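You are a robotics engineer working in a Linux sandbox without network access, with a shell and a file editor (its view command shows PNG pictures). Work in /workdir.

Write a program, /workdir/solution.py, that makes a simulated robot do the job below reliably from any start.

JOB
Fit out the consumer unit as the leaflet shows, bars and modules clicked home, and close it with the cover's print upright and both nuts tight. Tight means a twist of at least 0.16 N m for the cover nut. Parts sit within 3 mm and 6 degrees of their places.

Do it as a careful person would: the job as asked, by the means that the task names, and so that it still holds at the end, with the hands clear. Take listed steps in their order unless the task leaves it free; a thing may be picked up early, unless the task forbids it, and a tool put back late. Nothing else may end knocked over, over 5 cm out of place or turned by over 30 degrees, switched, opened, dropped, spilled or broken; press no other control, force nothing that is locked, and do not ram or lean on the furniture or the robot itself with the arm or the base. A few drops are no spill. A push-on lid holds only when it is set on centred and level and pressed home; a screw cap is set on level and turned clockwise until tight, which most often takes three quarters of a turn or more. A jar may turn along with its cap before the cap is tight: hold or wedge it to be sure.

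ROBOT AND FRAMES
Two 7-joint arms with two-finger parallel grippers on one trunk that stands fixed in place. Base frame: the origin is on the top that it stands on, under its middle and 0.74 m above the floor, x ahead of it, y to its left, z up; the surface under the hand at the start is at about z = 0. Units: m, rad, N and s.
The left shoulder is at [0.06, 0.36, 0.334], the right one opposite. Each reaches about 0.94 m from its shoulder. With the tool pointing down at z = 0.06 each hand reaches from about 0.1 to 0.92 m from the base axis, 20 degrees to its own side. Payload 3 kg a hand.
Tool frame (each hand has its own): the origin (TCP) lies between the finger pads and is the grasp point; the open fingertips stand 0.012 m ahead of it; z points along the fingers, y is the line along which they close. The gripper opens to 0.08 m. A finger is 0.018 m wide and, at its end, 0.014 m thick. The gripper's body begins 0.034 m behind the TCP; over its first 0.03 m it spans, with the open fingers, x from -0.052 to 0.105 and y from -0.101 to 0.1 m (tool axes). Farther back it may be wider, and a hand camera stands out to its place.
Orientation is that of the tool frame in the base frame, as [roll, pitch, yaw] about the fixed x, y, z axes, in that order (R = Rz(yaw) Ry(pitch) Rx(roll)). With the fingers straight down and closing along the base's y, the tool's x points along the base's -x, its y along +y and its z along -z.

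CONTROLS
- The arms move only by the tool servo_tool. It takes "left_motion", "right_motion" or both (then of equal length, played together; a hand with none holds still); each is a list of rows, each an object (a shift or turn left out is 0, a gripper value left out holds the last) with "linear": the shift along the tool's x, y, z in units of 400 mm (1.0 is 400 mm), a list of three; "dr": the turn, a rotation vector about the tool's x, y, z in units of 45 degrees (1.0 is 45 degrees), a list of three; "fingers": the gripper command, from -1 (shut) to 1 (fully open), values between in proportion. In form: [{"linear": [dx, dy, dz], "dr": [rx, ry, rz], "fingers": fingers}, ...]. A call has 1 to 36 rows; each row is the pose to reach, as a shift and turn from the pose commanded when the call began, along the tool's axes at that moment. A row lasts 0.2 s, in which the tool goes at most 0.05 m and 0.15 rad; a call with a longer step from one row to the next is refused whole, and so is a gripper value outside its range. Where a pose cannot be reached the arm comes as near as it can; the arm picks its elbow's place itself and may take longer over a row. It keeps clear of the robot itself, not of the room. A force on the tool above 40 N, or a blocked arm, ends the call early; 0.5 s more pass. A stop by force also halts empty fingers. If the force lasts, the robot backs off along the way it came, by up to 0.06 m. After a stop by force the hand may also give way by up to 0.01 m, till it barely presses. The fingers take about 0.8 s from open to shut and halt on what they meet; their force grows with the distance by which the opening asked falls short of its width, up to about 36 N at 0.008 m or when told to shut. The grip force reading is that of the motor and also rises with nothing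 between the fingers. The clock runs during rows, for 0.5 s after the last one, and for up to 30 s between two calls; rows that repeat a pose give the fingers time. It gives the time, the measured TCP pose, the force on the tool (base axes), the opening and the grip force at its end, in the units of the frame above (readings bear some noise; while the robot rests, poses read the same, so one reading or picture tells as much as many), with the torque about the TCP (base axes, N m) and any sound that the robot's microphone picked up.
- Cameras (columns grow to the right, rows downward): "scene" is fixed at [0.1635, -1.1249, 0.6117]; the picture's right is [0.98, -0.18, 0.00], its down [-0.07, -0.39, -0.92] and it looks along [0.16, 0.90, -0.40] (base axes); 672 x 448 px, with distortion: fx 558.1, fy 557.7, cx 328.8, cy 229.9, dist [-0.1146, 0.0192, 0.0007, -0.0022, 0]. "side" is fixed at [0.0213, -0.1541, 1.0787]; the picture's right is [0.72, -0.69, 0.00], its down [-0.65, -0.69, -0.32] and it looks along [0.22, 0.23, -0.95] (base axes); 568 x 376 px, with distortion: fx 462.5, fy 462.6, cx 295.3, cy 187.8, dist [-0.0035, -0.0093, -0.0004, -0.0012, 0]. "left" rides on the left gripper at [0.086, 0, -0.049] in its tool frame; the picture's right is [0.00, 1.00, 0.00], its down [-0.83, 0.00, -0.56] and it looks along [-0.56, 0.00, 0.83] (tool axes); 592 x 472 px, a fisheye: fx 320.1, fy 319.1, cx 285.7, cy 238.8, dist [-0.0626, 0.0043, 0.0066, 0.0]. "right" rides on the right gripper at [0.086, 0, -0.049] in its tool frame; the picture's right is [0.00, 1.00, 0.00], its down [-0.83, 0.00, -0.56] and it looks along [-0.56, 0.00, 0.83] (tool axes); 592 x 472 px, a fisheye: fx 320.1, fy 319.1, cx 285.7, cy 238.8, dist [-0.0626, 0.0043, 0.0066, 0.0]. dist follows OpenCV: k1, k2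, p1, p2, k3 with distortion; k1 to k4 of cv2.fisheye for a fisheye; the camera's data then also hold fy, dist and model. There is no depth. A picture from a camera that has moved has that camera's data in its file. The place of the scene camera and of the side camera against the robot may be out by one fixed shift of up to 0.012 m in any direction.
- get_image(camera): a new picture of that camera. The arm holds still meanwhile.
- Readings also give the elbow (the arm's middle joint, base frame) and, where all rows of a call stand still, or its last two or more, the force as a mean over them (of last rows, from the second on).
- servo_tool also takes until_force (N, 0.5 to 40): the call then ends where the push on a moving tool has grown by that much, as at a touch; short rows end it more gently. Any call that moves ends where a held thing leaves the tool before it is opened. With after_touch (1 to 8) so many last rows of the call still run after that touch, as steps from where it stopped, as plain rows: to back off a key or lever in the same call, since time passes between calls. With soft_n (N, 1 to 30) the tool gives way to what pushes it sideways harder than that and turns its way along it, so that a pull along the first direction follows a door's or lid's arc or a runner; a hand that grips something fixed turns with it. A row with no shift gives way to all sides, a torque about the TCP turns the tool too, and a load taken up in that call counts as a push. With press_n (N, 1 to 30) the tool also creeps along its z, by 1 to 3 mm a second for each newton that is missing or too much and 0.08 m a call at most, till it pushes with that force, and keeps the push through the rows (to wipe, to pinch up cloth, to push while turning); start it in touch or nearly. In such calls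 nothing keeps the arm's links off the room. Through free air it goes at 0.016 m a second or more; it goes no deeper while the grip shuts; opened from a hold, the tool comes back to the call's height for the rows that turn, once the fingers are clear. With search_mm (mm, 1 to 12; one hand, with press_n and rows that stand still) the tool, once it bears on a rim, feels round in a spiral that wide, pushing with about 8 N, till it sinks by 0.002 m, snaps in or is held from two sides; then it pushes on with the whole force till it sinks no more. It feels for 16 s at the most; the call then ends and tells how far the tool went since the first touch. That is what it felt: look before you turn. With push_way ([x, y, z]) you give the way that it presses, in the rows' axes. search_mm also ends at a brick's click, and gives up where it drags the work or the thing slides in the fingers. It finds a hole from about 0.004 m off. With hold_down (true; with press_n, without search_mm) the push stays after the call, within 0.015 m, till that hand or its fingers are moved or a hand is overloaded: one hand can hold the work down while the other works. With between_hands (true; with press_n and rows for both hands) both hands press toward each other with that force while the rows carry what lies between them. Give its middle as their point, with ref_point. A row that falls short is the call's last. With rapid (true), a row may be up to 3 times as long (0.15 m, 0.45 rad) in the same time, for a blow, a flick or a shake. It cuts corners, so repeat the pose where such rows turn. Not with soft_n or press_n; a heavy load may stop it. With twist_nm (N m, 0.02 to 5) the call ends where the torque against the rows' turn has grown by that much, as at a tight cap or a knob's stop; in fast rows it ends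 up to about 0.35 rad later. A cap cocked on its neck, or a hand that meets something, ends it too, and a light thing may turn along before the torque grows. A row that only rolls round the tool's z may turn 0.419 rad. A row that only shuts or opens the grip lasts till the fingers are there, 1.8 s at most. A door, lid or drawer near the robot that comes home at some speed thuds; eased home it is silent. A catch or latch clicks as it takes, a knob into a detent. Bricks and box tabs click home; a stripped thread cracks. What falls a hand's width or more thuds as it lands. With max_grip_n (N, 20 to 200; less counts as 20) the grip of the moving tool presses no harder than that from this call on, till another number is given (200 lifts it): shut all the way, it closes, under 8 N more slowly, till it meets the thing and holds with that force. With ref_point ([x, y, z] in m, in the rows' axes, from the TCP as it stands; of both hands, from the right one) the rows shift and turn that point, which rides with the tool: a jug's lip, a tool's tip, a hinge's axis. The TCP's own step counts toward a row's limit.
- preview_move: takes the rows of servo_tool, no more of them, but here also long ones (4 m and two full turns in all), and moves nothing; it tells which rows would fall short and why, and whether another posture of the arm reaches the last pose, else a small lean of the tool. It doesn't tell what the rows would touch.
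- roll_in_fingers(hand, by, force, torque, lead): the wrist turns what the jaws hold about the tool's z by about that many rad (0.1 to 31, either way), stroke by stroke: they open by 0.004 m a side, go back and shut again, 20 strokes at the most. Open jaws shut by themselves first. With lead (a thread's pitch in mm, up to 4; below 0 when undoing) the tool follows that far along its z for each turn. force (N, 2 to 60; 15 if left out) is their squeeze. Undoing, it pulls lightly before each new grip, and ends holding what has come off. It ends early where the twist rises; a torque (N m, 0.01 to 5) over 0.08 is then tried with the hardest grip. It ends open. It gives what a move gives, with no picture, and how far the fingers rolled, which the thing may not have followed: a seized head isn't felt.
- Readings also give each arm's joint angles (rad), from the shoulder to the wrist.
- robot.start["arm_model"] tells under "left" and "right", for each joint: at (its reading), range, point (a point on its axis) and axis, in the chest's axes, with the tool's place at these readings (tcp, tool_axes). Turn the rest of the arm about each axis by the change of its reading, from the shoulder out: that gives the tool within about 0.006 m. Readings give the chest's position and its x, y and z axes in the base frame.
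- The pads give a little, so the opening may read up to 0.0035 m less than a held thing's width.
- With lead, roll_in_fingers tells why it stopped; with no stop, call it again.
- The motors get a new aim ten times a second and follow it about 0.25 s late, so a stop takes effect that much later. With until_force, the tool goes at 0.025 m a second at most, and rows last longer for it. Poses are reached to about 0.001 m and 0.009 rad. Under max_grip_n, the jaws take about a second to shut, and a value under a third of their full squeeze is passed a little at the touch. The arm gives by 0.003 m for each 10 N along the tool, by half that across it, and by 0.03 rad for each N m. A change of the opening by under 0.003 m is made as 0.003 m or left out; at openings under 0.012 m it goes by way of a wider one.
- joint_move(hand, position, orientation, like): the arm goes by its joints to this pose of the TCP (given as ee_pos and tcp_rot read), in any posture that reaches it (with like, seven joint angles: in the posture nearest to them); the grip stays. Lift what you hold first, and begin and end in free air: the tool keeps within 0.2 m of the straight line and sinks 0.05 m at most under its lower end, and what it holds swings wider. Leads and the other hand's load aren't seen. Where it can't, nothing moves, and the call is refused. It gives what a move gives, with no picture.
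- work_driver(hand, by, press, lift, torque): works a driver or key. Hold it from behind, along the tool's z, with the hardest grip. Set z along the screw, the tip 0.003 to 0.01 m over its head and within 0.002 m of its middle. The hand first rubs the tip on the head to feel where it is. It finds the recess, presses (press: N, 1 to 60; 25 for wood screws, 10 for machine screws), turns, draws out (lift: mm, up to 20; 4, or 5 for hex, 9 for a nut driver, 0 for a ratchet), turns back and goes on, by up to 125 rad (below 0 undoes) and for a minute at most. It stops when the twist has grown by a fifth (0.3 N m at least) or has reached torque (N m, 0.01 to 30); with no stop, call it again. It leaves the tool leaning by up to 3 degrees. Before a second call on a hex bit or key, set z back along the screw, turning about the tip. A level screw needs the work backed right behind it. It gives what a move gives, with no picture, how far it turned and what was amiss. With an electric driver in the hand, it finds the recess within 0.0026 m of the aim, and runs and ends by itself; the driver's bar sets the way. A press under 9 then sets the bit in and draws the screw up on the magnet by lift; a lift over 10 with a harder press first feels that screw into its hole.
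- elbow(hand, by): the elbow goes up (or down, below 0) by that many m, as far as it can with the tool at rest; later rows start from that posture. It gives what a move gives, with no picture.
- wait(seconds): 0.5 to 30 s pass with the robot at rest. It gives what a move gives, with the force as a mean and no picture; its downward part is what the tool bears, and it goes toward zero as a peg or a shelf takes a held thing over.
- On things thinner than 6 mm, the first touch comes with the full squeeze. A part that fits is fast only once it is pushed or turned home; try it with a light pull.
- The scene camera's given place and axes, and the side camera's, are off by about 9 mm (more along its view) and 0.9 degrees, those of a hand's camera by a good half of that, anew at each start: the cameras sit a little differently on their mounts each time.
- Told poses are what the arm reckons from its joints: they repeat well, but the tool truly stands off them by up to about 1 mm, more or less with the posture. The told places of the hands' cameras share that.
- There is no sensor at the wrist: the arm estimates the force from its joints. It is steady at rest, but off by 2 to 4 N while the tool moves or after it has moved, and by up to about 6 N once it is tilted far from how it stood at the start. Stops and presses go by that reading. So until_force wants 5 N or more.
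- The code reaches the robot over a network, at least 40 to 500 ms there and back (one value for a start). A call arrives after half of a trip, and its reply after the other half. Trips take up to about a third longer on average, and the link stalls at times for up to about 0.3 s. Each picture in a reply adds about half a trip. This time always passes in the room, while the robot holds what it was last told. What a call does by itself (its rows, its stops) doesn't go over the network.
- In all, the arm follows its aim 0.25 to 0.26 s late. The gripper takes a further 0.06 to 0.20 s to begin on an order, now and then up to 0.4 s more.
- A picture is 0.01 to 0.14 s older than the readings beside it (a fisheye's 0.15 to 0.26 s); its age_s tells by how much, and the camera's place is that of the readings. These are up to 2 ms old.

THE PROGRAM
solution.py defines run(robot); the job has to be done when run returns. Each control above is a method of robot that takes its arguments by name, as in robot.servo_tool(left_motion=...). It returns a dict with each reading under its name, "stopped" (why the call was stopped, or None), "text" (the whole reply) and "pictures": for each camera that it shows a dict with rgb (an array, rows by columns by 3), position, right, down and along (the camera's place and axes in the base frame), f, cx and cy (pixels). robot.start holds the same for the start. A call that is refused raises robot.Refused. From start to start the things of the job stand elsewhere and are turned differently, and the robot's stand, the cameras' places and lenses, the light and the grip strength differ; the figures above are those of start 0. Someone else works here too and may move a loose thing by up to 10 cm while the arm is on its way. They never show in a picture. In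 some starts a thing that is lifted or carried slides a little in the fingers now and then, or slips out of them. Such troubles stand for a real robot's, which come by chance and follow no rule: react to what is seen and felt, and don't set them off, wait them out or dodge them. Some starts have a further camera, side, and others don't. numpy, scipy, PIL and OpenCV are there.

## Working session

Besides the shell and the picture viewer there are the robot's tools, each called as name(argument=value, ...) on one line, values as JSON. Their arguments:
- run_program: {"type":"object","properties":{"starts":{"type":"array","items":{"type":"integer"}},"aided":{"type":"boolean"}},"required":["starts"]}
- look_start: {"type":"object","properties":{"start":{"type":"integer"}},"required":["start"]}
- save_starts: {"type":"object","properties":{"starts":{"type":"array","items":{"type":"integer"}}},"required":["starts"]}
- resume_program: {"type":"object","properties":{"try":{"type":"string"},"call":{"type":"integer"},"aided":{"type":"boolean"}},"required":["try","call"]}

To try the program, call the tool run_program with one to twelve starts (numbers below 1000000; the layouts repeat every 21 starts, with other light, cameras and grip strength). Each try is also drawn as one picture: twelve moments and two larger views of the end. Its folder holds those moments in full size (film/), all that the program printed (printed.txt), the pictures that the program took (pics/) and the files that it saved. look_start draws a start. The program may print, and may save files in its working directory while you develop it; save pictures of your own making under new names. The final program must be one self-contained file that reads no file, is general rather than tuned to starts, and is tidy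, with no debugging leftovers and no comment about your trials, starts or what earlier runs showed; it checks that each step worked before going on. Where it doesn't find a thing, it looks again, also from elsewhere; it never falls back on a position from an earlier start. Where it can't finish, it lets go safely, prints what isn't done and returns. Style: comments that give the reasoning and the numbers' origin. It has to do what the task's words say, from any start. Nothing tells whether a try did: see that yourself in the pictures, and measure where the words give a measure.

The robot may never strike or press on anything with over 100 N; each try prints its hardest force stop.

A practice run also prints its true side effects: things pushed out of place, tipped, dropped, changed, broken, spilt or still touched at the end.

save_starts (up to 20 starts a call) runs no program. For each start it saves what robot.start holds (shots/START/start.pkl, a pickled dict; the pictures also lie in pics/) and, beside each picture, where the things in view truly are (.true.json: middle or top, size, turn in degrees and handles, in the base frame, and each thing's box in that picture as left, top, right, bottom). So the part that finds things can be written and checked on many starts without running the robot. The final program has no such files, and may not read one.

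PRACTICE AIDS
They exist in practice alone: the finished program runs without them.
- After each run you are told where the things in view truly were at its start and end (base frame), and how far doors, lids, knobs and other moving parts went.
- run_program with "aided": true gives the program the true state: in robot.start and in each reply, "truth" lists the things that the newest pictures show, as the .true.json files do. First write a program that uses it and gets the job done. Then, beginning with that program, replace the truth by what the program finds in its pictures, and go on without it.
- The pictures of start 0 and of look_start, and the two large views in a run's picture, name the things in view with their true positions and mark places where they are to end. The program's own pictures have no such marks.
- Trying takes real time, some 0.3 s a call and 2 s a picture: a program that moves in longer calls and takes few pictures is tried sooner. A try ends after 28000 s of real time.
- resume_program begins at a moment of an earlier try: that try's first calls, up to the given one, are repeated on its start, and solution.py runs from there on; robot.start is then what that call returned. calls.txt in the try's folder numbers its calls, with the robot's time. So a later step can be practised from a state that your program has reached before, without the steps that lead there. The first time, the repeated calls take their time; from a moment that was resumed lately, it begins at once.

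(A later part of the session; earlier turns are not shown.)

```bash
cd /workdir; cat src/e_find.py src/f_arm.py src/g_cell.py
```

```text
# ---------------------------------------------------------------- finding things anywhere on the table

SPOT = 2.5 * MM
TONE_SPREAD = np.array([0.18, 0.1, 0.13], np.float32)  # how far a tone strays between lights and cameras


def pattern(shape, rest):
    """A shape from above, as groups of points of one height and paint, and a ring of free air (paint None)."""
    corners = shape.wire(rest)[:, :3]
    low, high = corners.min(axis=0) - 6 * MM, corners.max(axis=0) + 6 * MM
    x, y = np.meshgrid(np.arange(low[0], high[0], MM), np.arange(low[1], high[1], MM))
    tops = np.c_[x.ravel(), y.ravel(), np.ones(x.size)]
    depth, paint, _ = shape.cast(apply(inv(rest), tops), np.tile(-rest[2, :3], (x.size, 1)))
    inside = np.isfinite(depth)
    level = np.round((1 - np.where(inside, depth, 1)) / (3 * MM))
    groups = {(z, p): inside & (level == z) & (paint == p) for z, p in set(zip(level[inside], paint[inside]))}
    apart = cv2.distanceTransform((~inside).reshape(x.shape).astype(np.uint8), cv2.DIST_L2, 3).ravel()
    groups[round(0.6 * level.max()), None] = (apart > 2.5) & (apart < 6)
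    cores = {key: cv2.erode(g.reshape(x.shape).astype(np.uint8), np.ones((2, 2))).ravel() > 0 for key, g in groups.items()}
    return [(z * 3 * MM, p, tops[core, :2][::core.sum() // 1500 + 1]) for (z, p), core in cores.items() if core.sum() >= 12]


class Plan:
    """Views merged on level planes: how much each spot at some height looks like a paint, or like free air."""

    def __init__(self, views, low, high):
        self.views, self.maps = views, {}
        self.spots = np.dstack(np.meshgrid(*(np.arange(a, b, SPOT) for a, b in zip(low, high))))

    def level(self, z):
        return np.dstack([self.spots, np.full(self.spots.shape[:2], z)])

    def map(self, z, paint):
        if (z, paint) not in self.maps:
            points, wood = self.level(z), tone(np.array(PAINT['wood']))
            wanted = wood if paint is None else tone(COLOURS[paint])
            spread = TONE_SPREAD + 0.2 * np.abs(wanted - wood)  # blur mixes in the surroundings
            total, weights, most = np.zeros((3,) + points.shape[:2])
            for view in self.views:
                pixels = view.project(points)
                clear = sample(view.clear, pixels) * (view.eye[2] > z + 0.02)
                like = clear / (1 + (((sample(view.tones, pixels) - wanted) / spread) ** 2).sum(axis=-1) / 6) ** 3
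                # Near and steep views are the sharpest and the least hidden.
                weight = (view.eye[2] - z) ** 4 / ((points - view.eye) ** 2).sum(axis=-1) ** 4
                total, weights, most = total + like * weight, weights + clear * weight, np.maximum(most, like)
            # Air is free if any view sees the table through it.
            self.maps[z, paint] = (most if paint is None else total / (weights + 1e-3)).astype(np.float32)
        return self.maps[z, paint]

    def outside(self, solids):
        points = self.level(0.005).reshape(-1, 3)
        inside = [(np.abs(apply(inv(T), points)) < half).all(axis=1) for T, half in solids]
        return ~np.any(inside, axis=0).reshape(self.spots.shape[:2])

    def candidates(self, shape, rest, taken):
        """Places outside the boxes `taken` for a shape that rests so, best first: (score from 0 to 1, pose)."""
        groups, yaws = pattern(shape, rest), np.arange(0, 360, 5) * DEG
        # A small mark tells as much about a thing's kind as a large plain face.
        weights = np.array([min(len(points), 200) ** 0.5 for *_, points in groups])
        reach = int(max(np.linalg.norm(points, axis=1).max() for *_, points in groups) / SPOT) + 1
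        bins = (np.arange(-reach, reach + 2) - 0.5) * SPOT
        scores = np.zeros(yaws.shape + self.spots.shape[:2], np.float32)
        for score, R in zip(scores, turn(2, yaws)[:, :2, :2]):
            for (z, paint, points), weight in zip(groups, weights / weights.sum()):
                kernel = np.histogram2d(*(R @ points.T)[::-1], bins)[0]
                score += weight * np.log(cv2.filter2D(self.map(z, paint), -1, kernel / kernel.sum()) + 0.05)
        scores = np.exp(scores) * self.outside(taken)
        while scores.max() > 0:
            k, row, column = np.unravel_index(scores.argmax(), scores.shape)
            yield scores[k, row, column], flat(*self.spots[row, column], yaws[k]) @ rest
            alike = np.abs(wrap(yaws - yaws[k])) < 150 * DEG  # turned end for end, it is another candidate
            scores[alike, max(row - 7, 0):row + 8, max(column - 7, 0):column + 8] = 0


# ---------------------------------------------------------------- moving an arm

PARKED = np.array([-1.4, -0.3, 0.0, 1.9, 0.0, 1.54, 0.0])  # high up and swung out to its own side
SELF_GAP = 0.027  # the robot itself refuses to come nearer than about 25 mm to its own body
ROOM_GAP = 0.012
WORLD = np.eye(4)


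class Arm:
    def __init__(self, cell, side):
        self.cell, self.side, self.chain = cell, side, Chain(cell.robot.start, side)
        self.mount, self.white = np.eye(4), np.full(3, 150.0)
        self.load = self.held = self.width = None  # the thing in the fingers, its pose in the tool frame, their opening
        self.note(cell.robot.start)
        self.aim = self.tool

    def note(self, reply):
        self.q = np.array(reply[self.side + '_joint angles'])
        self.tool = pose(reply[self.side + '_ee_pos'], Rotation.from_euler('xyz', reply[self.side + '_tcp_rot']).as_matrix())
        self.force = np.array(reply[self.side + '_ft_force'])
        self.torque = np.array(reply[self.side + '_ft_torque'])
        self.opening = reply[self.side + '_gripper_width']

    @property
    def other(self):
        return next(arm for arm in self.cell.arms if arm is not self)

    def look(self):
        """A picture at rest; the fisheye's pictures are up to 0.26 s old, so the arm first waits."""
        self.cell.call('wait', seconds=0.5)
        picture = self.cell.robot.get_image(camera=self.side)['pictures'][self.side]
        return View(picture, self.tool, self.opening, self.mount, self.white)

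    # ----- planning

    def burden(self):
        fingers = balls(finger_balls(self.opening))
        return fingers if self.load is None else np.r_[fingers, self.load.shape.wire(self.held)]

    def spare(self, q, extra, low=False, beside=PARKED):
        """How much room each posture leaves beyond what it needs; `low` lets the hand go down among the things."""
        body = self.chain.body(q, extra)
        neighbour = np.concatenate(self.other.chain.body(np.array([beside]), balls(finger_balls(OPEN))), axis=1)
        moving = np.concatenate(body[1:4] if low else body[1:], axis=1)
        return np.minimum.reduce([self.chain.own_gap(body) - SELF_GAP, 0.2 * (self.chain.slack(q) - 0.04),
                                  ball_gap(np.concatenate(body[1:], axis=1), neighbour) - SELF_GAP,
                                  box_gap(moving, self.cell.keep_out()) - ROOM_GAP])

    def ranked(self, T, extra, low=False):
        """The clear postures for a pose with their costs, best first: arm in one plane, room to spare."""
        q = self.chain.postures(T)
        if not len(q):
            return []
        spare = self.spare(q, extra, low)
        cost = 8 * (np.abs(q[:, 2]) + np.abs(q[:, 4])) + 3 * np.abs(q[:, 6]) + 800 * np.clip(0.02 - spare, 0, 1)
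        cost += 15 * (np.abs(q[:, 4]) > np.pi / 2)  # a wrist turned over takes a wide swing to turn back
        return [(cost[i], q[i]) for i in np.argsort(cost) if spare[i] > 0]

    def clear_along(self, q, poses, opening):
        """For each of some low poses in turn, whether the arm gets there from q with room to spare."""
        for T in poses:
            q = self.chain.follow(self.chain.follow(q, T), T)
            yield self.spare(q[None], balls(finger_balls(opening)), low=True)[0] > 0

    def route(self, goal):
        """Postures up to `goal` between which the joints can move straight, by trees grown from both ends."""
        def spare(q):
            return self.spare(q, self.burden(), beside=self.other.q)

        least = min(0, spare(np.array([self.q, goal])).min()) - 0.001

        def joined(a, b):
            line = np.linspace(a, b, int(np.abs(a - b).max() / 0.03) + 2)
            return spare(line[::6]).min() > least and spare(line).min() > least

        def length(path):
            return np.linalg.norm(np.diff(path, axis=0) * [2, 2, 2, 2, 1, 1, 0.5], axis=1).sum()

        if joined(self.q, goal):
            return [goal]
        dice, trees = np.random.default_rng(0), ([[self.q]], [[goal]])
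        for scatter in np.linspace(0.15, 1.0, 12):
            vias = self.q + (goal - self.q) * dice.random((150, 1)) + dice.normal(size=(150, 7)) * scatter
            vias = vias[spare(vias) > 0.005]
            for via in sorted(vias, key=lambda q: length([self.q, q, goal]))[:20]:
                links = [next((path + [via] for path in sorted(tree, key=lambda p: length(p + [via]))[:4]
                               if joined(path[-1], via)), None) for tree in trees]
                if all(links):
                    return links[0][1:] + links[1][-2::-1]
                for tree, link in zip(trees, links):
                    tree += [link] if link else []
        raise Trouble(f'the {self.side} arm has no clear way')

    # ----- moving

    def travel(self, goal):
        """Through free air to a posture. Legs that bow much, or that the robot refuses, are cut in two."""
        ahead = self.route(goal)
        while ahead:
            q = ahead[0]
            line = np.array([self.chain.tool(p)[:3, 3] for p in np.linspace(self.q, q, 9)])
            bow = np.linalg.norm(line - np.linspace(line[0], line[-1], 9), axis=1).max()
            if bow < 0.12 and line[:, 2].min() > line[[0, -1], 2].min() - 0.03 and self.swing(q):
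                ahead.pop(0)
            elif np.abs(q - self.q).max() > 0.15:
                ahead.insert(0, (self.q + q) / 2)
            else:
                raise Trouble(f'the {self.side} arm refuses to go on')

    def swing(self, q):
        T = self.chain.tool(q)
        try:
            self.cell.call('joint_move', hand=self.side, position=T[:3, 3].tolist(), like=q.tolist(),
                           orientation=Rotation.from_matrix(T[:3, :3]).as_euler('xyz').tolist())
        except Trouble:
            return False
        self.aim = T
        self.check_arrival(0.008)
        return True

    def check_arrival(self, within):
        miss = untwist(inv(self.aim) @ self.tool)
        if self.cell.stopped or np.linalg.norm(miss[:3]) > within or np.linalg.norm(miss[3:]) > 0.05:
            self.aim = self.tool
            raise Trouble(self.cell.stopped or f'the {self.side} hand did not get where it was sent')

    def travel_to(self, T):
        options = self.ranked(T, self.burden())
        if not options:
            raise Trouble(f'the {self.side} arm cannot reach a pose')
        self.travel(min(options, key=lambda o: o[0] + 3 * np.abs(o[1] - self.q).sum())[1])

    def park(self):
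        if np.abs(self.q - PARKED).max() > 0.15:
            self.travel(PARKED)

    def take_over(self):
        """Only one arm works at a time; the other is parked well out of its way."""
        self.other.park()

    def row(self, T, opening=None):
        change = untwist(inv(self.aim) @ T)
        row = {'linear': (change[:3] / 0.4).tolist(), 'dr': (change[3:] / (45 * DEG)).tolist()}
        return row if opening is None else {**row, 'fingers': float(np.clip(opening / 0.04 - 1, -1, 1))}

    def reaches(self, poses):
        reply = self.cell.robot.preview_move(**{self.side + '_motion': [self.row(T) for T in poses]})
        return 'fall short' not in reply['text']

    def play(self, poses, opening=None, **options):
        """One row for each pose, in calls of 36. Returns why the robot stopped on the way, or None."""
        for first in range(0, len(poses), 36):
            part = poses[first:first + 36]
            self.cell.call('servo_tool', **{self.side + '_motion': [self.row(T, opening) for T in part]}, **options)
            self.aim = self.tool if self.cell.stopped else part[-1]
            if self.cell.stopped:
                break
        return self.cell.stopped

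    def go(self, T, step=0.02, turn_step=0.1, **options):
        """Straight to a pose, at most `step` a row."""
        change = untwist(inv(self.aim) @ T)
        count = int(max(np.linalg.norm(change[:3]) / step, np.linalg.norm(change[3:]) / turn_step)) + 1
        return self.play([self.aim @ twist(change * i / count) for i in range(1, count + 1)], **options)

    def move(self, T, **options):
        """As go, where nothing should be in the way."""
        self.go(T, **options)
        self.check_arrival(0.003)

    def grip(self, opening, **options):
        self.go(self.aim, opening=opening, **options)


# ---------------------------------------------------------------- the work place

class Thing:
    def __init__(self, kind, T):
        self.kind, self.shape, self.T, self.seated = kind, SHAPES[kind], T, False


class Cell:
    """The robot and what it knows of the things before it."""

    def __init__(self, robot):
        self.robot, self.stopped, self.heard = robot, None, ''
        self.arms = self.left, self.right = Arm(self, 'left'), Arm(self, 'right')
        self.unit, self.table, self.things, self.last_seen = None, None, [], []

    def call(self, control, **arguments):
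        try:
            reply = getattr(self.robot, control)(**arguments)
        except self.robot.Refused as refusal:
            raise Trouble(f'{control} was refused: {refusal}')
        for arm in self.arms:
            arm.note(reply)
        self.stopped = reply['stopped']
        self.heard += str(reply.get('heard') or '')
        return reply

    def lose(self, thing):
        self.things.remove(thing)
        self.last_seen.append(thing.T[:2, 3])

    def note_table(self):
        """The table is convex, so it lies under everything between the things and the arms that stand on it."""
        feet = [shape.wire(T)[:, :2] for shape, T in self.scene()] + [arm.chain.shoulder[None, :2] for arm in self.arms]
        self.table = cv2.convexHull(np.concatenate(feet).astype(np.float32))

    def furniture(self):
        """Table, wall, the mast between the arms, and the leaflet's stand, which leans back behind the unit."""
        fixed = [solid(WORLD, -300, 900, -900, 900, -100, 0), solid(WORLD, 750, 900, -900, 900, 0, 1500),
                 solid(WORLD, -200, 85, -55, 55, 0, 150), solid(WORLD, -400, 20, -45, 45, 0, 1500)]
        y, half = (0, 340) if self.unit is None else (self.unit[1, 3], 220)
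        return fixed + [solid(pose((0.53, y, 0), turn(1, 34 * DEG)), 0, 200, -half, half, -30, 345)]

    def keep_out(self):
        """What a travelling arm stays clear of: the furniture, the loose things' height, the unit with its cover."""
        solids = self.furniture() + [solid(WORLD, -300, 900, -900, 900, -100, 75)]
        return solids if self.unit is None else solids + [solid(self.unit, -150, 150, -95, 95, 0, 102)]

    def scene(self, without=None):
        """What the pictures should show, as (shape, pose)."""
        things = [(t.shape, t.T) for t in self.things if t is not without]
        return things if self.unit is None or without == 'unit' else things + [(SHAPES['unit'], self.unit)]

    def solids(self, without=None):
        return self.furniture() + [s for shape, T in self.scene(without) for s in shape.solids(T)]
```

```bash
cd /workdir; cat src/h_survey.py src/i_grasp.py
```

```text
# ---------------------------------------------------------------- looking round

CAMERA, GAZE = np.array([0.086, 0, -0.049]), np.array([-0.56, 0, 0.83])  # in the tool frame, as the robot's data give them
AREA = (0.08, -0.70), (0.68, 0.70)  # the part of the table that the hands can work on
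# Camera places for the left arm (mirrored for the right): each spot of AREA is seen from at least three.
LOOKOUTS = [(0.40, 0.10), (0.22, 0.08), (0.25, 0.27), (0.42, 0.30), (0.44, 0.50), (0.24, 0.50)]


def viewpoint(target, distance, yaw, lean):
    R = downward(yaw, lean)
    return pose(np.asarray(target) - R @ (CAMERA + distance * GAZE), R)


def look_from(arm, poses):
    """A view from the first of some poses that the arm can get to."""
    for T in poses:
        if arm.ranked(T, arm.burden()):
            arm.travel_to(T)
            return arm.look()
    raise Trouble(f'the {arm.side} arm cannot get to a place to look from')


def look_down(arm, x, y, height=0.33):
    """With the camera's side toward the arm's own base and leaning by 34 degrees, the camera looks straight down."""
    inward = np.arctan2(arm.chain.shoulder[1] - y, arm.chain.shoulder[0] - x)
    return look_from(arm, (viewpoint((x, y, height + dz), 0, inward + swing * DEG, lean * DEG)
                           for dz in (0, 0.06) for lean in (30, 15, 45) for swing in (0, 45, -45)))


def find_unit(cell):
    """The strip and the pockets make the unit unmistakable. The least blue part of a view is wood: a first white."""
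    for arm, x, y in ((cell.left, 0.34, 0.05), (cell.left, 0.34, 0.3), (cell.right, 0.34, -0.05), (cell.right, 0.34, -0.3)):
        arm.take_over()
        view = look_down(arm, x, y, 0.38)
        colours = view.rgb[view.clear > 0]
        blueness = colours[:, 2] / (colours[:, 0] + 1)
        arm.white = np.median(colours[blueness < np.percentile(blueness, 40)], axis=0) / PAINT['wood']
        view.correct(arm.mount, arm.white)
        T = next(Plan([view], (0.1, y - 0.35), (0.62, y + 0.35)).candidates(SHAPES['unit'], WORLD, cell.furniture()[2:4]))[1]
        T, support = fit([view], SHAPES['unit'], T, [], (0.008, 0.008, 0.008, 0.01, 0.01, 0.05), (7, 5, 3, 2))
        if support > 0.6:
            return flat(*T[:2, 3], yaw_of(T))
    raise Trouble('the consumer unit is nowhere to be seen')


def floor_colour(view, unit):
    """The colour of the case's floor, in the free lanes on both sides of the rail."""
    points = np.array([(x, y, 15) for x in range(-110, 111, 5) for y in (-40, -35, -30, 30, 35, 40)]) * MM
    pixels = view.project(apply(unit, points))[None]
    return np.median(sample(view.rgb, pixels)[sample(view.clear, pixels) > 0], axis=0)


def calibrate(arm):
    """Find how the camera sits on the hand: the unit must come out level and in one place from every side."""
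    cell, shape = arm.cell, SHAPES['unit']
    middle, yaw = apply(cell.unit, (0, 0, 0.02)), yaw_of(cell.unit)
    views = [look_from(arm, (viewpoint(middle, distance + far, yaw + (side + swing) * DEG, lean * DEG)
                             for far in (0, 0.04, 0.08) for swing in (0, 20, -20)))
             for side, distance, lean in ((0, 0.21, 0), (-45, 0.27, 30), (-90, 0.21, 5), (-135, 0.27, 30), (180, 0.21, 0))]
    for needed, span in ((2, 18), (3, 6), (4, 3)):
        steps = np.arange(-span, span + 1, 3)
        arm.white = np.median([floor_colour(view, cell.unit) for view in views], axis=0)
        sights = []
        for view in views:
            view.correct(arm.mount, arm.white)
            T = scan([view], shape, cell.unit, [], grid(steps, steps, steps[::2], yaw=(-1, 1)), 4)
            T, support = fit([view], shape, T, [], [0.006] * 3 + [0.02] * 3, (7, 5, 3, 2, 1.5))
            if support > 0.7:
                sights.append((view.told, inv(view.T) @ T))
        if len(sights) < needed:
            raise Trouble(f'the {arm.side} camera does not see the unit well enough')

        def misses(v):
            # The arm's poses are good to about 0.5 mm and 0.004 rad; the mount is off by about 6 mm and 0.01 rad.
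            off = [untwist(inv(cell.unit @ flat(*v[6:])) @ told @ twist(v[:6]) @ seen) for told, seen in sights]
            return np.r_[(np.array(off) / ([0.0005] * 3 + [0.004] * 3)).ravel(), v[:6] / ([0.006] * 3 + [0.01] * 3)]

        v = least_squares(misses, np.zeros(9), loss='soft_l1', x_scale=0.001).x
        arm.mount, cell.unit = twist(v[:6]), cell.unit @ flat(*v[6:])
    return views


def sweep(arm, shift=0.0):
    return [look_down(arm, x + shift, (y + shift) * np.sign(arm.chain.shoulder[1])) for x, y in LOOKOUTS]


WANTED = ['cover', 'neutral', 'earth'] + [colour for colour, _ in ROW] + ['comb', 'inlet', 'inlet', 'nut', 'nut']
ON_TABLE = (0.004, 0.004, 0.0007, 0.004, 0.004, 0.1)  # how far a thing that stands on the table may be off


def best_views(views, T, count=3):
    """The nearest views that show a place."""
    shown = [v for v in views if sample(v.clear, v.project(T[None, None, :3, 3]))[0, 0] > 0.5]
    return sorted(shown, key=lambda v: np.linalg.norm(v.eye - T[:3, 3]))[:count]


def refine(views, shape, T, others, span=4.5):
    """The exact pose of a thing on the table near T, and the share of its edges that the views have there."""
    frame, steps = pose(T[:3, 3]), np.arange(-span, span + 0.1, 1.5)
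    T = scan(views, shape, T, others, grid(steps, steps, yaw=range(-9, 10, 3)), 2.5, frame)
    return fit(views, shape, T, others, ON_TABLE, (3, 2, 1.5), pose(T[:3, 3]))


def take_stock(cell, views, area=AREA):
    """Add to the known things those that are still missing and that the views show."""
    plan = Plan(views, *area)
    for kind in dict.fromkeys(WANTED):
        count = missing(cell).count(kind)
        shape, found = SHAPES[kind], []
        rest = pose((0, 0, 0.005)) if kind == 'comb' else WORLD
        taken = cell.furniture()[1:] + [s.bounds(T) for s, T in cell.scene()]
        for score, T in itertools.islice(plan.candidates(shape, rest, taken), 25 if count else 0):
            chosen = apart(found)[:count]
            if score < 0.4 or (len(chosen) == count and score < 0.88 * min(f[1] for f in chosen)):
                break
            T, support = refine(best_views(views, T), shape, T, cell.scene())
            if support > (0.35 if kind == 'nut' else 0.55):
                found.append((score * support, score, T))
        cell.things += [Thing(kind, T) for *_, T in apart(found)[:count]]


def apart(found):
    """Of findings (merit, ..., pose) for one place, only the best."""
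    kept = []
    for finding in sorted(found, key=lambda f: -f[0]):
        if all(np.linalg.norm(finding[-1][:2, 3] - other[-1][:2, 3]) > 0.018 for other in kept):
            kept.append(finding)
    return kept


def missing(cell):
    return [kind for kind in dict.fromkeys(WANTED) for _ in range(WANTED.count(kind) - sum(t.kind == kind for t in cell.things))]


def survey(cell):
    cell.unit = find_unit(cell)
    views = []
    for arm in cell.arms:
        arm.take_over()
        calibrate(arm)
        views += sweep(arm)
    take_stock(cell, views)
    cell.note_table()


def find_again(cell):
    """Look for what is missing: round the places where it was last seen, then all over the table from new places."""
    while cell.last_seen:
        x, y = np.clip(cell.last_seen.pop(), *AREA)
        arm = cell.left if y > 0 else cell.right
        arm.take_over()
        views = [look_down(arm, max(x + dx, 0.25), y + dy, 0.3) for dx, dy in ((0.05, 0), (-0.03, 0.07), (-0.03, -0.07))]
        take_stock(cell, views, np.clip([(x - 0.18, y - 0.18), (x + 0.18, y + 0.18)], *AREA))
    for shift in (0.03, -0.02):
        views = []
        for arm in cell.arms if missing(cell) else ():
            arm.take_over()
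            views += sweep(arm, shift)
        if views:
            take_stock(cell, views)


# ---------------------------------------------------------------- choosing a grasp

RELEASE = 5 * MM  # how much wider than a thing the jaws open to let go of it in a tight place


class Grasp:
    """The tool's pose in a thing's frame, the thing's width there and the opening to come with (mm)."""

    def __init__(self, cost, point, yaw, lean, width, opening, seats=True, skew=0):
        self.cost, self.seats = cost, seats  # seats: the thing may go home in this grasp, if there is room for the hand
        self.G = pose(np.array(point) * MM, downward((yaw + skew) * DEG, lean * DEG))
        self.held = inv(pose(self.G[:3, 3], downward(yaw * DEG, lean * DEG)))  # jaws that close askew turn it into line
        self.width, self.opening = width * MM, opening * MM


def grasps(kind):
    """Ways to hold a thing, the plainest first. The odd ones serve only to move it out of a corner."""
    found = []
    for yaw, lean in itertools.product((0, 180), (0, 15, -15, 30, -30, 45, -45, 60, -60)):
        cost = 0.6 * abs(lean)
        aside = np.sin(lean * DEG) * (1 if yaw else -1)  # how far the hand leans over to the thing's right
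        drop = 12 * np.cos(lean * DEG) + 9 * abs(aside)  # the fingers' lowest corner below the TCP
        if kind in MODULES:
            # By the nose, 3 mm above the shoulders, with the fingers clear of the neighbour on the left.
            wide = kind in ('red', 'yellow')
            x = 3 * (not wide) + 7 * aside
            found.append(Grasp(cost, (x, 0, SHOULDER + 3 + drop), yaw, lean, 45, 58, -0.1 < aside < 0.6))
            if abs(lean) > 40:
                found.append(Grasp(cost + 5, (np.sign(aside) * (8 + 9 * wide), 0, SHOULDER + 2 + drop), yaw, lean, 45, 58, False))
            width = 35.6 if wide else 17.6
            found += [Grasp(40 + cost + 0.3 * abs(y), (0, y, z), yaw + 90, lean, width, width + 12, False)
                      for y, z in ((0, 58), (15, 58), (-15, 58), (30, 38), (-30, 38))]
        elif kind in BARS and abs(lean) <= 30:
            # Low on the plastic, or by the brass where the hand must stay high. Off the middle a bar would droop.
            found += [Grasp(cost, (0, 0, 4.5 + drop), yaw, lean, 14, 28), Grasp(cost + 20, (0, 0, 15.5 + drop), yaw, lean, 8, 22)]
        elif kind == 'inlet':
            for skew in (0, 25, -25):
                found += [Grasp(cost + abs(skew), (0, 0, 12 + drop), yaw, lean, 13.6, 28 + 0.5 * abs(skew),
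                                skew == 0 and abs(lean) <= 30, skew),
                          Grasp(cost + 15 + 1.5 * abs(skew), (0, 0, 12 + drop), yaw + 90, lean, 30.4, 46, False, 0.6 * skew)]
        elif kind == 'comb' and abs(lean) <= 15:
            found.append(Grasp(cost, (0, 0, 15 + drop), yaw, lean, 8, 24, lean == 0))
        elif kind == 'cover' and abs(lean) <= 30:
            found += [Grasp(cost, (0, y, COVER_TOP + 2.5 + drop), yaw, lean, 12, 30) for y in (-60, 60)]
        elif kind == 'nut' and abs(lean) <= 30:
            found += [Grasp(cost, (0, 0, 7 + drop), yaw + swing, lean, 19, 34, lean == 0) for swing in range(0, 180, 30)]
    return sorted(found, key=lambda g: g.cost)


def hand_gap(poses, opening, solids):
    poses = np.array(poses)
    return box_gap(carry_balls(poses[:, :3, :3], poses[:, :3, 3], balls(HAND_BALLS + finger_balls(opening))), solids)


def access(arm, T, opening, solids, load, margin=0.002, straight=False):
    """The best way down to the tool pose T and up again: (cost, posture above, pose above), or None.

    `load` are points of what the hand brings or takes, in the tool frame. A `straight` way is upright.
    """
    if hand_gap([T], opening, solids) < margin:
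        return None
    fingers = balls(finger_balls(opening))
    outward = (T[:3, 3] - arm.chain.shoulder) * [1, 1, 0]
    ways = [UP] if straight else [UP, UP - 0.7 * T[:3, 2], UP + 0.6 * outward / np.linalg.norm(outward)]
    options, tried = arm.ranked(T, fingers, low=True), []
    for cost, start in options:
        if len(tried) > 3 or any(np.abs(start - q).max() < 0.3 for q in tried):
            continue
        tried.append(start)
        for way in ways:
            q = start
            for rise in np.arange(0.015, 0.25, 0.015):
                above = moved(T, way / way[2] * rise)
                q = arm.chain.follow(q, above)
                if (arm.spare(q[None], fingers, low=True)[0] < 0 or hand_gap([above], opening, solids) < margin
                        or box_gap(carry_balls(above[None, :3, :3], above[None, :3, 3], load), solids)[0] < -0.001):
                    break
                if rise > 0.055 and arm.spare(q[None], np.r_[fingers, load])[0] > 0.002:
                    return cost + 5 * (way is not UP), q, above
    return None


class Choice:
    """An arm and a grasp for a thing, with the way to it."""

    def __init__(self, cost, arm, grasp, way):
        self.cost, self.arm, self.grasp, self.posture, self.above = cost, arm, grasp, way[1], way[2]


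def twins(kind, T):
    """The poses in which a thing looks and works the same."""
    count = {'nut': 12, 'neutral': 2, 'earth': 2, 'inlet': 2, 'comb': 2}.get(kind, 1)
    return [T @ flat(0, 0, 2 * np.pi * i / count) for i in range(count)]


def delivery(arm, thing, held, width, goals, margin=-0.0005):
    """The best way to bring a held thing down to one of some goals: (cost, posture above, pose above, goal), or None."""
    solids, load = arm.cell.solids(without=thing), thing.shape.wire(held)
    ways = []
    for goal in goals:
        way = access(arm, goal @ inv(held), width, solids, np.zeros((1, 4)), margin, straight=True)
        if way and hand_gap([goal @ inv(held)], width + RELEASE, solids) > margin:
            q, above = way[1:]
            for _ in range(10):
                if arm.spare(q[None], np.r_[balls(finger_balls(width)), load])[0] > 0.002:
                    ways.append((way[0], q, above, goal))
                    break
                above = raised(above, 0.015)
                q = arm.chain.follow(q, above)
    return min(ways, key=lambda w: w[0], default=None)


def choose(cell, thing, T, goal=None, barred=(), limit=np.inf):
    """The best grasp on a thing at T; with a goal, one in which it can also go home there."""
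    solids, best = cell.solids(without=thing), None
    for index, grasp in enumerate(grasps(thing.kind)):
        if grasp.cost > (best.cost if best else limit) - 8:
            break
        for arm in cell.arms:
            key = thing, arm.side, index
            if key in barred or (goal is not None and not grasp.seats):
                continue
            way = access(arm, T @ grasp.G, grasp.opening, solids, thing.shape.wire(grasp.held))
            home = way and (goal is None and (0,) or delivery(arm, thing, grasp.held, grasp.width, twins(thing.kind, goal)))
            if home:
                cost = grasp.cost + way[0] + home[0] + 20 * np.linalg.norm(T[:2, 3] - arm.chain.shoulder[:2])
                if cost < (best.cost if best else limit):
                    best = Choice(cost, arm, grasp, way)
                    best.key = key
    return best


def arcs(T, ahead):
    """Ways for a bar to glide along its own length (`ahead` is 1 or -1) while it turns, as lists of poses."""
    for length, bend in itertools.product(np.arange(0.03, 0.2, 0.03), np.arange(-75, 76, 15) * DEG):
        count = int(length / 0.01)
        half = flat(0, 0, bend / count / 2)
        if abs(bend) < length / 0.07:  # in a tighter curve the end would be dragged sideways
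            yield list(itertools.accumulate([half @ pose((ahead * 0.01, 0, 0)) @ half] * count, np.matmul, initial=T))


def fingerholds(cell, bar, ahead, solids):
    """Ways to set the shut fingertips on a bar's front end, best first: (cost, arm, tool pose on the bar, way down)."""
    found = []
    for yaw, lean in itertools.product(range(0, 360, 15), (55, 50, 45, 35, 20, -20, -30, -40)):
        # The fingertips' lower edge is 9 mm off the tool's axis and 12 mm ahead of the TCP.
        G = pose((ahead * 0.03, 0, 0.022), downward(yaw * DEG, lean * DEG)) @ pose((0.009 * np.sign(lean), 0, -0.012))
        hand = apply(bar.T @ G, balls(HAND_BALLS)[:, :3])
        if min(np.linalg.norm(hand[:, :2] - arm.chain.shoulder[:2], axis=1).min() for arm in cell.arms) < 0.105:
            continue
        for arm in cell.arms:
            way = access(arm, bar.T @ G, SHUT, solids, np.zeros((1, 4)), 0.004)
            if way:
                found.append((way[0] + 0.3 * abs(lean) + 0.3 * abs(yaw % 180 - 90), arm, G, way))
    return sorted(found, key=lambda hold: hold[0])


def glide_plans(cell, bar, goal):
    """A bar that lies across the way to an arm's base leaves no room for the hand's long side. Fingertips on its
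    top can tow it elsewhere; only along its length, or it would topple.

    Yields (arm, the tool's pose on the bar, way down, the bar's poses), the most promising first.
    """
    solids, outline = cell.solids(without=bar), bar.shape.wire(WORLD)[::3]
    bases = np.array([arm.chain.shoulder[:2] for arm in cell.arms])
    ends = []
    for ahead in (-1, 1):
        holds = fingerholds(cell, bar, ahead, solids)
        for path in arcs(bar.T, ahead):
            poses = np.array(path)
            points = carry_balls(poses[:, :3, :3], poses[:, :3, 3], outline)
            room = np.minimum(box_gap(points, solids[1:]), np.linalg.norm(points[..., None, :2] - bases, axis=-1).min(axis=(1, 2)) - 0.075)
            inside = [cv2.pointPolygonTest(cell.table, tuple(map(float, T[:2, 3])), True) for T in (path[0], path[-1])]
            if room.min() > min(room[0] - 0.001, 0.008) and inside[1] > min(inside[0], 0.02):
                sides = apply(path[-1], [(0, -0.1, 0), (0, 0.1, 0), (0, 0, 0)])[:, None, :2]  # the hand will reach so far
                merit = min(np.linalg.norm(sides - bases, axis=-1).min(), 0.15) + 0.5 * min(room[-1], 0.03) - 0.0005 * len(path)
                ends.append((merit, path, holds))
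    for target in (goal, None):
        for _, path, holds in sorted(ends, key=lambda end: -end[0]):
            tows = (hold for hold in holds if hand_gap(path @ hold[2], SHUT, solids).min() > 0.004
                    and all(hold[1].clear_along(hold[3][1], [hold[3][2], *(path @ hold[2])], SHUT)))
            tow = next(tows, None)
            if tow and (target is None or choose(cell, bar, path[-1], target, limit=65)):
                yield tow[1:] + (path,)
```

```bash
cd /workdir; cat src/j_handle.py src/k_seat.py src/y_run.py dev/hook.py dev/m2.py
```

```text
# ---------------------------------------------------------------- taking, carrying and putting down

TOUCH = 8  # N: twice the error of the force reading while the arm moves


def sight(arm, thing):
    """Measure a thing on the table afresh from where the arm stands, and see that its neighbours are still there."""
    cell, view = arm.cell, arm.look()
    for other in [t for t in cell.things if not t.seated and np.linalg.norm(t.T[:2, 3] - thing.T[:2, 3]) < 0.13]:
        scene = cell.scene(without=other)
        edges = Edges(view, other.shape, other.T, scene)
        if other is thing or (len(edges.points) > 40 and edges.support(other.T[None], 3)[0] < 0.3):
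            T, support = refine([view], other.shape, other.T, scene, span=6)
            debug(f'sight {other.kind} {support:.2f}', inv(other.T) @ T)
            if support > (0.5 if other is thing else 0.3):
                other.T = T if other is thing else other.T
            else:
                cell.lose(other)
                raise Trouble(f'the {other.kind} is no longer in its place')


def check_load(arm):
    if arm.opening < arm.width - 4 * MM:
        raise Trouble(f'the {arm.load.kind} has slipped out of the fingers')


def pick(choice, thing):
    """False if a close look shows that the hand cannot get down that way."""
    arm, grasp = choice.arm, choice.grasp
    arm.take_over()
    arm.travel(choice.posture)
    if arm.opening < 0.055:
        arm.grip(0.06)
    before = thing.T
    sight(arm, thing)
    T = thing.T @ grasp.G
    way = choice.above[:3, 3] - (before @ grasp.G)[:3, 3]
    above, near = moved(T, way), moved(T, way / way[2] * 0.04)
    if hand_gap([T, near], grasp.opening, arm.cell.solids(without=thing)).min() < 0.0005 or not arm.reaches([above, near, T]):
        return False
    arm.move(above, opening=grasp.opening)
    arm.move(near, step=0.015)
    blocked = arm.go(T, step=0.005, until_force=TOUCH)
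    if not blocked:
        arm.grip(SHUT)
    if blocked or not -4 * MM < arm.opening - grasp.width < 2.5 * MM:
        arm.grip(grasp.opening)
        arm.go(above)
        arm.cell.lose(thing)
        raise Trouble(f'the fingers did not close on the {thing.kind} as they should')
    arm.load, arm.held, arm.width = thing, grasp.held, arm.opening
    arm.move(above, step=0.015)
    check_load(arm)
    return True


def locate_unit(cell, view):
    """The unit as this camera sees it now, so that the camera's and the arm's own errors cancel."""
    unit, support = fit([view], SHAPES['unit'], cell.unit, cell.scene(without='unit'), [0.0015] * 3 + [0.004] * 3, (4, 3, 2, 1.5))
    debug(f'unit {support:.2f}', inv(cell.unit) @ unit)
    return unit if support > 0.6 else cell.unit


def observe(arm):
    """From one picture: how the load sits in the fingers, and where the unit is."""
    cell, thing, view = arm.cell, arm.load, arm.look()
    check_load(arm)
    others, T = cell.scene(without=thing), arm.tool @ arm.held
    # Flat pads leave a thing free only to slide between them and to turn about their common axis.
    slid = scan([view], thing.shape, T, others, grid(x=np.arange(-9, 9.1, 1.5), z=np.arange(-6, 12.1, 1.5), pitch=range(-16, 17, 4)), 3, arm.tool)
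    slid, slid_support = fit([view], thing.shape, slid, others, (0.002, 0.0005, 0.002, 0.005, 0.05, 0.005), (5, 3, 2, 1.5), arm.tool)
    T, support = fit([view], thing.shape, T, others, (0.0004, 0.0003, 0.0004, 0.003, 0.005, 0.003), (3, 2, 1.5), arm.tool)
    debug(f'held {thing.kind} {support:.2f}', inv(arm.tool) @ T @ inv(arm.held))
    debug(f'slid {thing.kind} {slid_support:.2f}', inv(arm.tool) @ slid @ inv(arm.held))
    if slid_support > support + 0.15:
        T, support = slid, slid_support
    if support < 0.45:
        raise Trouble(f'the {thing.kind} does not sit in the fingers as it should')
    arm.held, thing.T = inv(arm.tool) @ T, T
    return locate_unit(cell, view)


def carry(arm, goals):
    """Bring the load above the one of some equal goals that suits the arm, and return that."""
    way = delivery(arm, arm.load, arm.held, arm.width, goals, margin=-0.002)
    if way is None:
        raise Trouble(f'the {arm.side} arm cannot bring the {arm.load.kind} there in this grasp')
    arm.travel(way[1])
    check_load(arm)
    return way[3]


def let_go(arm, opening):
    """Take the weight off, open, and rise till the hand is above everything."""
    arm.go(arm.tool)
    arm.load.T = arm.tool @ arm.held
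    arm.grip(opening)
    arm.load = None
    withdraw(arm)


def withdraw(arm):
    """Straight up until the hand and its load are above everything."""
    T, q = arm.aim, arm.q
    for _ in range(12):
        if box_gap(arm.chain.body(q[None], arm.burden())[-1], arm.cell.keep_out()[-2:])[0] > ROOM_GAP + 0.003:
            break
        T = raised(T, 0.015)
        q = arm.chain.follow(q, T)
    if T is not arm.aim:
        arm.go(T, step=0.015)


def put_down(arm, spot):
    thing = arm.load
    carry(arm, [spot])
    T = spot @ inv(arm.held)
    arm.move(raised(T, 0.03), step=0.015)
    arm.go(raised(T, -0.002), step=0.003, until_force=TOUCH - 2)
    check_load(arm)
    let_go(arm, arm.width + 12 * MM)
    thing.T = spot


def free_spot(cell, thing, choice, goal, wanted):
    """A clear place on the table to which this grasp can bring a thing, and from which it can go on to its goal."""
    solids, grasp = cell.solids(without=thing), choice.grasp
    plain, outline = grasps(thing.kind)[0], thing.shape.wire(WORLD)[::3]
    spots = []
    for x, y in itertools.product(np.arange(0.15, 0.5, 0.025), np.arange(-0.5, 0.5, 0.025)):
        inside = cv2.pointPolygonTest(cell.table, (float(x), float(y)), True)
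        near = [s for s in solids if np.linalg.norm(s[0][:2, 3] - (x, y)) < np.linalg.norm(s[1]) + 0.2]
        if inside < np.linalg.norm(outline[:, :2], axis=1).max() or box_gap(balls([(x / MM, y / MM, 10, 18)]), near[1:]) < 0:
            continue
        if wanted is not thing and np.linalg.norm(wanted.T[:2, 3] - (x, y)) < 0.15:
            continue
        poses = np.array([flat(x, y, yaw_of(cell.unit) + yaw) for yaw in np.arange(-180, 180, 30) * DEG])
        room = box_gap(carry_balls(poses[:, :3, :3], poses[:, :3, 3], outline), near[1:])
        fits = ((room > 0.014) & (hand_gap(poses @ inv(grasp.held), grasp.width + 12 * MM, near) > 0.002)
                & (hand_gap(poses @ plain.G, plain.opening, near) > 0.002))
        from_bases = min(np.linalg.norm(arm.chain.shoulder[:2] - (x, y)) for arm in cell.arms)
        # Best are roomy places away from the arms' bases that need a short trip and little turning.
        spots += [(min(r, 0.04) + 0.3 * min(from_bases, 0.28) - 0.03 * np.linalg.norm(thing.T[:2, 3] - (x, y))
                   - 0.008 * abs(wrap(yaw_of(T) - yaw_of(thing.T))), T) for r, T in zip(room[fits], poses[fits])]
    usable = list(itertools.islice((T for _, T in sorted(spots, key=lambda s: -s[0])[:500]
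                                    if delivery(choice.arm, thing, grasp.held, grasp.width + 7 * MM, [T], margin=0.002)), 12))
    # Failing a place from which it can go straight on, one will do from which it is easier to take than now.
    for target, limit in ((goal, 35), (goal, 65), (None, min(50, choice.cost - 10))):
        for T in usable:
            if goal is None or choose(cell, thing, T, target, limit=limit):
                return T
    return None


def tow(cell, bar, goal):
    for arm, G, (_, posture, above), path in itertools.islice(glide_plans(cell, bar, goal), 0, 24, 3):
        arm.take_over()
        arm.travel(posture)
        sight(arm, bar)
        tools, above = bar.T @ inv(path[0]) @ path @ G, bar.T @ inv(path[0]) @ above
        debug(f'tow {arm.side} {_fmt(tools[0])} -> {_fmt(tools[-1])}')
        if not arm.reaches([above, *tools]):
            continue
        way = (above - tools[0])[:3, 3] / (above - tools[0])[2, 3]
        arm.move(above, opening=SHUT)
        arm.move(moved(tools[0], 0.012 * way), step=0.015)
        arm.move(raised(tools[0], 0.004), step=0.004)
        arm.go(raised(tools[0], -0.004), step=0.001, until_force=TOUCH - 2)
        # One more millimetre adds about 4 N, so that the fingertips stay on through the arm's small errors.
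        sink = arm.tool[2, 3] - tools[0][2, 3] - MM
        arm.play([raised(T, sink) for T in tools], until_force=25)
        bar.T = flat(*(arm.tool @ inv(G))[:2, 3], yaw_of(arm.tool @ inv(G)))
        withdraw(arm)
        return
    raise Trouble(f'no hand can get at the {bar.kind} bar')


def shift(cell, thing, goal, barred):
    """Stand a thing in a better place; if no hand can get at it, a neighbour that is in the way. False if neither works."""
    def without(other):
        cell.things.remove(other)
        choice = choose(cell, thing, thing.T, barred=barred)
        cell.things.append(other)
        return choice

    near = [t for t in cell.things if not t.seated and t.kind in MODULES + ['inlet'] and t is not thing
            and np.linalg.norm(t.T[:2, 3] - thing.T[:2, 3]) < 0.15]
    for mover in itertools.chain([thing], filter(without, near)):
        choice = choose(cell, mover, mover.T, barred=barred)
        spot = choice and free_spot(cell, mover, choice, goal if mover is thing else None, thing)
        if spot is not None:
            debug(f'shift {mover.kind} {choice.key[1:]} cost {choice.cost:.0f} {_fmt(mover.T @ choice.grasp.G)} {_fmt(spot)}')
            if pick(choice, mover):
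                put_down(choice.arm, spot)
            else:
                barred.add(choice.key)
            return True
    return False


def fetch(cell, kind, goal):
    """Take a thing of this kind so that it can go to `goal`; if none can be taken so, move one to a better place."""
    barred = set()
    for _ in range(8):
        things = [t for t in cell.things if t.kind == kind and not t.seated]
        choice, thing = min(((choose(cell, t, t.T, goal, barred, 65), t) for t in things), key=lambda c: c[0].cost if c[0] else np.inf)
        if choice:
            debug(f'choice {choice.key[1:]} cost {choice.cost:.0f} q {choice.posture.round(1)} {_fmt(thing.T @ choice.grasp.G)}')
            if pick(choice, thing):
                return choice.arm
            barred.add(choice.key)
        elif kind in BARS:
            tow(cell, thing, goal)
        elif not any(shift(cell, t, goal, barred) for t in things):
            break
    raise Trouble(f'no hand can get at the {kind}')


# ---------------------------------------------------------------- setting parts in

def at(x, y, z):
    return pose(np.array([x, y, z]) * MM)


def press(arm):
    """Push down from a touch until it clicks. The arm gives 3 to 5 mm for each 10 N and stops by itself at 40 N."""
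    arm.cell.heard = ''
    arm.go(arm.tool)
    idle = arm.force
    for _ in range(14):
        # A pressing arm also bends sideways; its aim follows, or friction would take up the push.
        push = arm.force - idle
        step = -2 * MM if push[2] < 20 else -1.2 * MM
        if arm.go(moved(arm.aim, np.r_[0.15 * MM * push[:2], step]), step=0.003) or arm.cell.heard or push[2] > 30:
            break
    return bool(arm.cell.heard)


def line_up(arm, place, entry, lead=np.eye(4)):
    """Bring the load to 5 mm above its guides, which start `entry` above its place. Returns that place as seen from there."""
    cell = arm.cell
    place = inv(cell.unit) @ carry(arm, twins(arm.load.kind, cell.unit @ place))
    T = observe(arm) @ lead @ place @ inv(arm.held)
    if not arm.reaches([raised(T, entry + 0.02), raised(T, -0.008)]):
        raise Trouble(f'the {arm.side} arm cannot get down to the place of the {arm.load.kind}')
    arm.move(pose((*T[:2, 3], arm.aim[2, 3]), T[:3, :3]))
    arm.move(raised(T, entry + 0.025), step=0.015)
    arm.move(raised(T, entry + 0.005), step=0.005, until_force=TOUCH + 4)
    return observe(arm) @ place


def feel_down(arm, goal, entry, sunk, tries):
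    """Lower the load to within `sunk` of its goal. If it lands on a rim, try again beside that, by `tries` in mm."""
    for dx, dy in tries:
        T = moved(goal, arm.cell.unit[:3, :3] @ (dx * MM, dy * MM, 0)) @ inv(arm.held)
        arm.move(raised(T, entry + 0.002), step=0.004)
        arm.go(raised(T, -0.001), step=0.002, until_force=TOUCH - 2)
        check_load(arm)
        debug(f'touch {dx} {dy}', inv(goal) @ arm.tool @ arm.held)
        if arm.tool[2, 3] - T[2, 3] < sunk:
            return
        arm.move(pose((*arm.aim[:2, 3], T[2, 3] + entry + 0.002), T[:3, :3]), step=0.004)
    raise Trouble(f'the {arm.load.kind} does not go in')


ROUND = [(0, 0), (0, 0.8), (0, -0.8), (1.2, 0), (-1.2, 0), (1.2, 1.2), (-1.2, -1.2), (1.2, -1.2), (-1.2, 1.2)]


def click_home(arm, goal, place):
    thing = arm.load
    clicked = press(arm)
    debug(f'pressed {clicked}', inv(goal) @ arm.tool @ arm.held)
    if not clicked:
        raise Trouble(f'the {thing.kind} does not click')
    let_go(arm, arm.width + RELEASE + MM)
    thing.T, thing.seated = arm.cell.unit @ place, True


def fit_bar(arm, place):
    goal = line_up(arm, place, 0.003)
    feel_down(arm, goal, 0.003, 0.0025, ROUND)
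    click_home(arm, goal, place)


def fit_module(arm, place):
    """Down beside the row, then along the rail until it lies against its neighbour, which gives its exact place."""
    goal = line_up(arm, place, 0.0055, at(4, 0, 0))
    feel_down(arm, goal, 0.0055, 0.004, [(2.5, dy) for dy in (0, 0.8, -0.8, 1.6, -1.6)])
    left = -arm.cell.unit[:3, 0]
    arm.go(raised(arm.tool, 0.7 * MM))
    arm.go(moved(arm.aim, 4.5 * MM * left), step=0.0007, until_force=TOUCH - 2)
    debug('beside', inv(goal) @ arm.tool @ arm.held)
    click_home(arm, goal, place)


def placed(arm, thing, place):
    """Whether a picture shows a thing in its place, to within 2 mm."""
    cell, view = arm.cell, arm.look()
    thing.T = cell.unit @ place
    goal = locate_unit(cell, view) @ place
    T, support = fit([view], thing.shape, goal, cell.scene(without=thing), [0.002] * 3 + [0.02] * 3, (4, 3, 2, 1.5))
    debug(f'placed {support:.2f}', inv(goal) @ T)
    return support > 0.7 and np.linalg.norm((T - goal)[:3, 3]) < 2 * MM


def fit_inlet(arm, place):
    """An inlet slides down over the wall by its own weight; nothing clicks."""
    thing, goal = arm.load, line_up(arm, place, 0.024)
    feel_down(arm, goal, 0.024, 0.012, ROUND)
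    let_go(arm, arm.width + 8 * MM)
    thing.seated = placed(arm, thing, place)
    if not thing.seated:
        raise Trouble('the inlet is not down in its notch')


# ---------------------------------------------------------------- the job

STEPS = ([('neutral', fit_bar, at(-POCKET_X, POCKET_Y, POCKET_SEAT)), ('earth', fit_bar, at(POCKET_X, POCKET_Y, POCKET_SEAT))]
         + [('inlet', fit_inlet, at(side * NOTCH_X, WALL_Y, NOTCH_SEAT)) for side in (-1, 1)]
         + [(colour, fit_module, at(x, 0, RAIL_SEAT)) for colour, x in ROW])


def recover(cell):
    """After a trouble: note what has slipped away, and get the hands up."""
    for arm in cell.arms:
        cell.call('wait', seconds=0.5)
        arm.aim = arm.tool
        if arm.load is not None and arm.opening < arm.width - 4 * MM:
            arm.load.T = arm.tool
            cell.lose(arm.load)
            arm.load = None
        withdraw(arm)


def do_step(cell, kind, method, place):
    for _ in range(6):
        try:
            if cell.last_seen or not any(t.kind == kind and not t.seated for t in cell.things):
                find_again(cell)
            arm = next((arm for arm in cell.arms if arm.load is not None), None)
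            return method(arm or fetch(cell, kind, cell.unit @ place), place)
        except Trouble as trouble:
            print(f'{kind}: {trouble}')
            recover(cell)
    raise Trouble(f'the {kind} could not be fitted')


# ================================================================ development aids
import pickle, time, base64, zlib
np.set_printoptions(precision=4, suppress=True, linewidth=200)
_N = {'call': 0, 'view': 0, 'clock': 0}
_look, _call = Arm.look, Cell.call
def _fmt(T): return f'{(T[:3,3]*1000).round(1)} yaw {yaw_of(T)/DEG:.1f} tilt {np.arccos(min(1,abs(T[2,2])))/DEG:.1f}'
def debug(text, T=None): print('   '+text, '' if T is None else ' '.join(f'{v:.1f}' if i<3 else f'{v:.0f}' for i,v in enumerate(untwist(T)*1000)))
def call(self, control, **a):
    r = _call(self, control, **a); _N['call'] += 1; _N['clock'] = r['clock']
    side = a.get('hand') or ('left' if 'left_motion' in a else 'right' if 'right_motion' in a else None)
    if side and ((VERBOSE and (control != 'joint_move' or VERBOSE > 1) and (VERBOSE > 1 or abs(getattr(self, side).force).max() > 5)) or r['stopped'] or r.get('heard')):
        arm = getattr(self, side)
        st = r['stopped'] or ''; st = 'touch' if 'changed by as much' in st else st.split('): ')[-1][:70]
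        print(f"   [{r['clock']:.0f}] {control[:5]} {side[0]}", *(arm.tool[:3,3]*1000).round(1), 'F', *arm.force.round().astype(int), f'w{arm.opening*1000:.1f}', r.get('heard') or '', st)
    return r
def look(self):
    self.cell.call('wait', seconds=0.5)
    r = self.cell.robot.get_image(camera=self.side); p = r['pictures'][self.side]
    v = View(p, self.tool, self.opening, self.mount, self.white); v.n = _N['view']; _N['view'] += 1
    q = {k: x for k, x in p.items() if k != 'rgb'}
    cv2.imwrite(f'v{v.n:03d}.png', p['rgb'][..., ::-1])
    c = self.cell
    pickle.dump(dict(pic=q, tool=self.tool, opening=self.opening, mount=self.mount, white=self.white, side=self.side, unit=c.unit, q=self.q, truth=r.get('truth'),
                     things=[(t.kind, t.T, t.seated) for t in c.things], load=self.load and (self.load.kind, self.held)), open(f'v{v.n:03d}.pkl', 'wb'))
    if VERBOSE: print(f'   v{v.n}', end='')
    return v
Arm.look, Cell.call = look, call
VERBOSE = False
class Counted:
    def __init__(self, robot): self._r = robot; self.start = robot.start; self.Refused = robot.Refused; self.n = 0
    def __getattr__(self, k):
        f = getattr(self._r, k)
        def g(**a):
            self.n += 1
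            return f(**a)
        return g
def checkpoint(cell, name):
    st = dict(n=cell.robot.n, unit=cell.unit, table=cell.table, things=[{k: v for k, v in vars(t).items() if k != 'shape'} for t in cell.things], view=_N['view'],
              start={k: v for k, v in cell.robot.start.items() if k not in ('pictures', 'truth', 'text')},
              arms={a.side: dict({k: v for k, v in vars(a).items() if k not in ('cell', 'chain', 'load')}, load=None if a.load is None else cell.things.index(a.load)) for a in cell.arms})
    pickle.dump(st, open(f'ck_{name}.pkl', 'wb')); print(f'== checkpoint {name} after call {cell.robot.n} clock {_N["clock"]:.0f} cpu {time.process_time():.0f}')
def begin(robot):
    robot = Counted(robot)
    if not STATE: return Cell(robot)
    st = pickle.loads(zlib.decompress(base64.b64decode(STATE))); robot.start = st['start']; robot.n = st['n']; _N['view'] = st['view']
    cell = Cell(robot); cell.unit, cell.table = st['unit'], st['table']
    for d in st['things']:
        t = Thing(d['kind'], d['T']); vars(t).update(d); cell.things.append(t)
    for a in cell.arms:
        vars(a).update(st['arms'][a.side]); a.load = None if a.load is None else cell.things[a.load]
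    return cell
STATE = ''
FIRST, LAST = 2, 99
def run(robot):
    global VERBOSE
    cell = begin(robot)
    if not STATE:
        survey(cell); checkpoint(cell, 'survey')
    VERBOSE = True
    for i, step in list(enumerate(STEPS))[FIRST:LAST]:
        print('STEP', i, step[0])
        do_step(cell, *step)
        checkpoint(cell, i)
```

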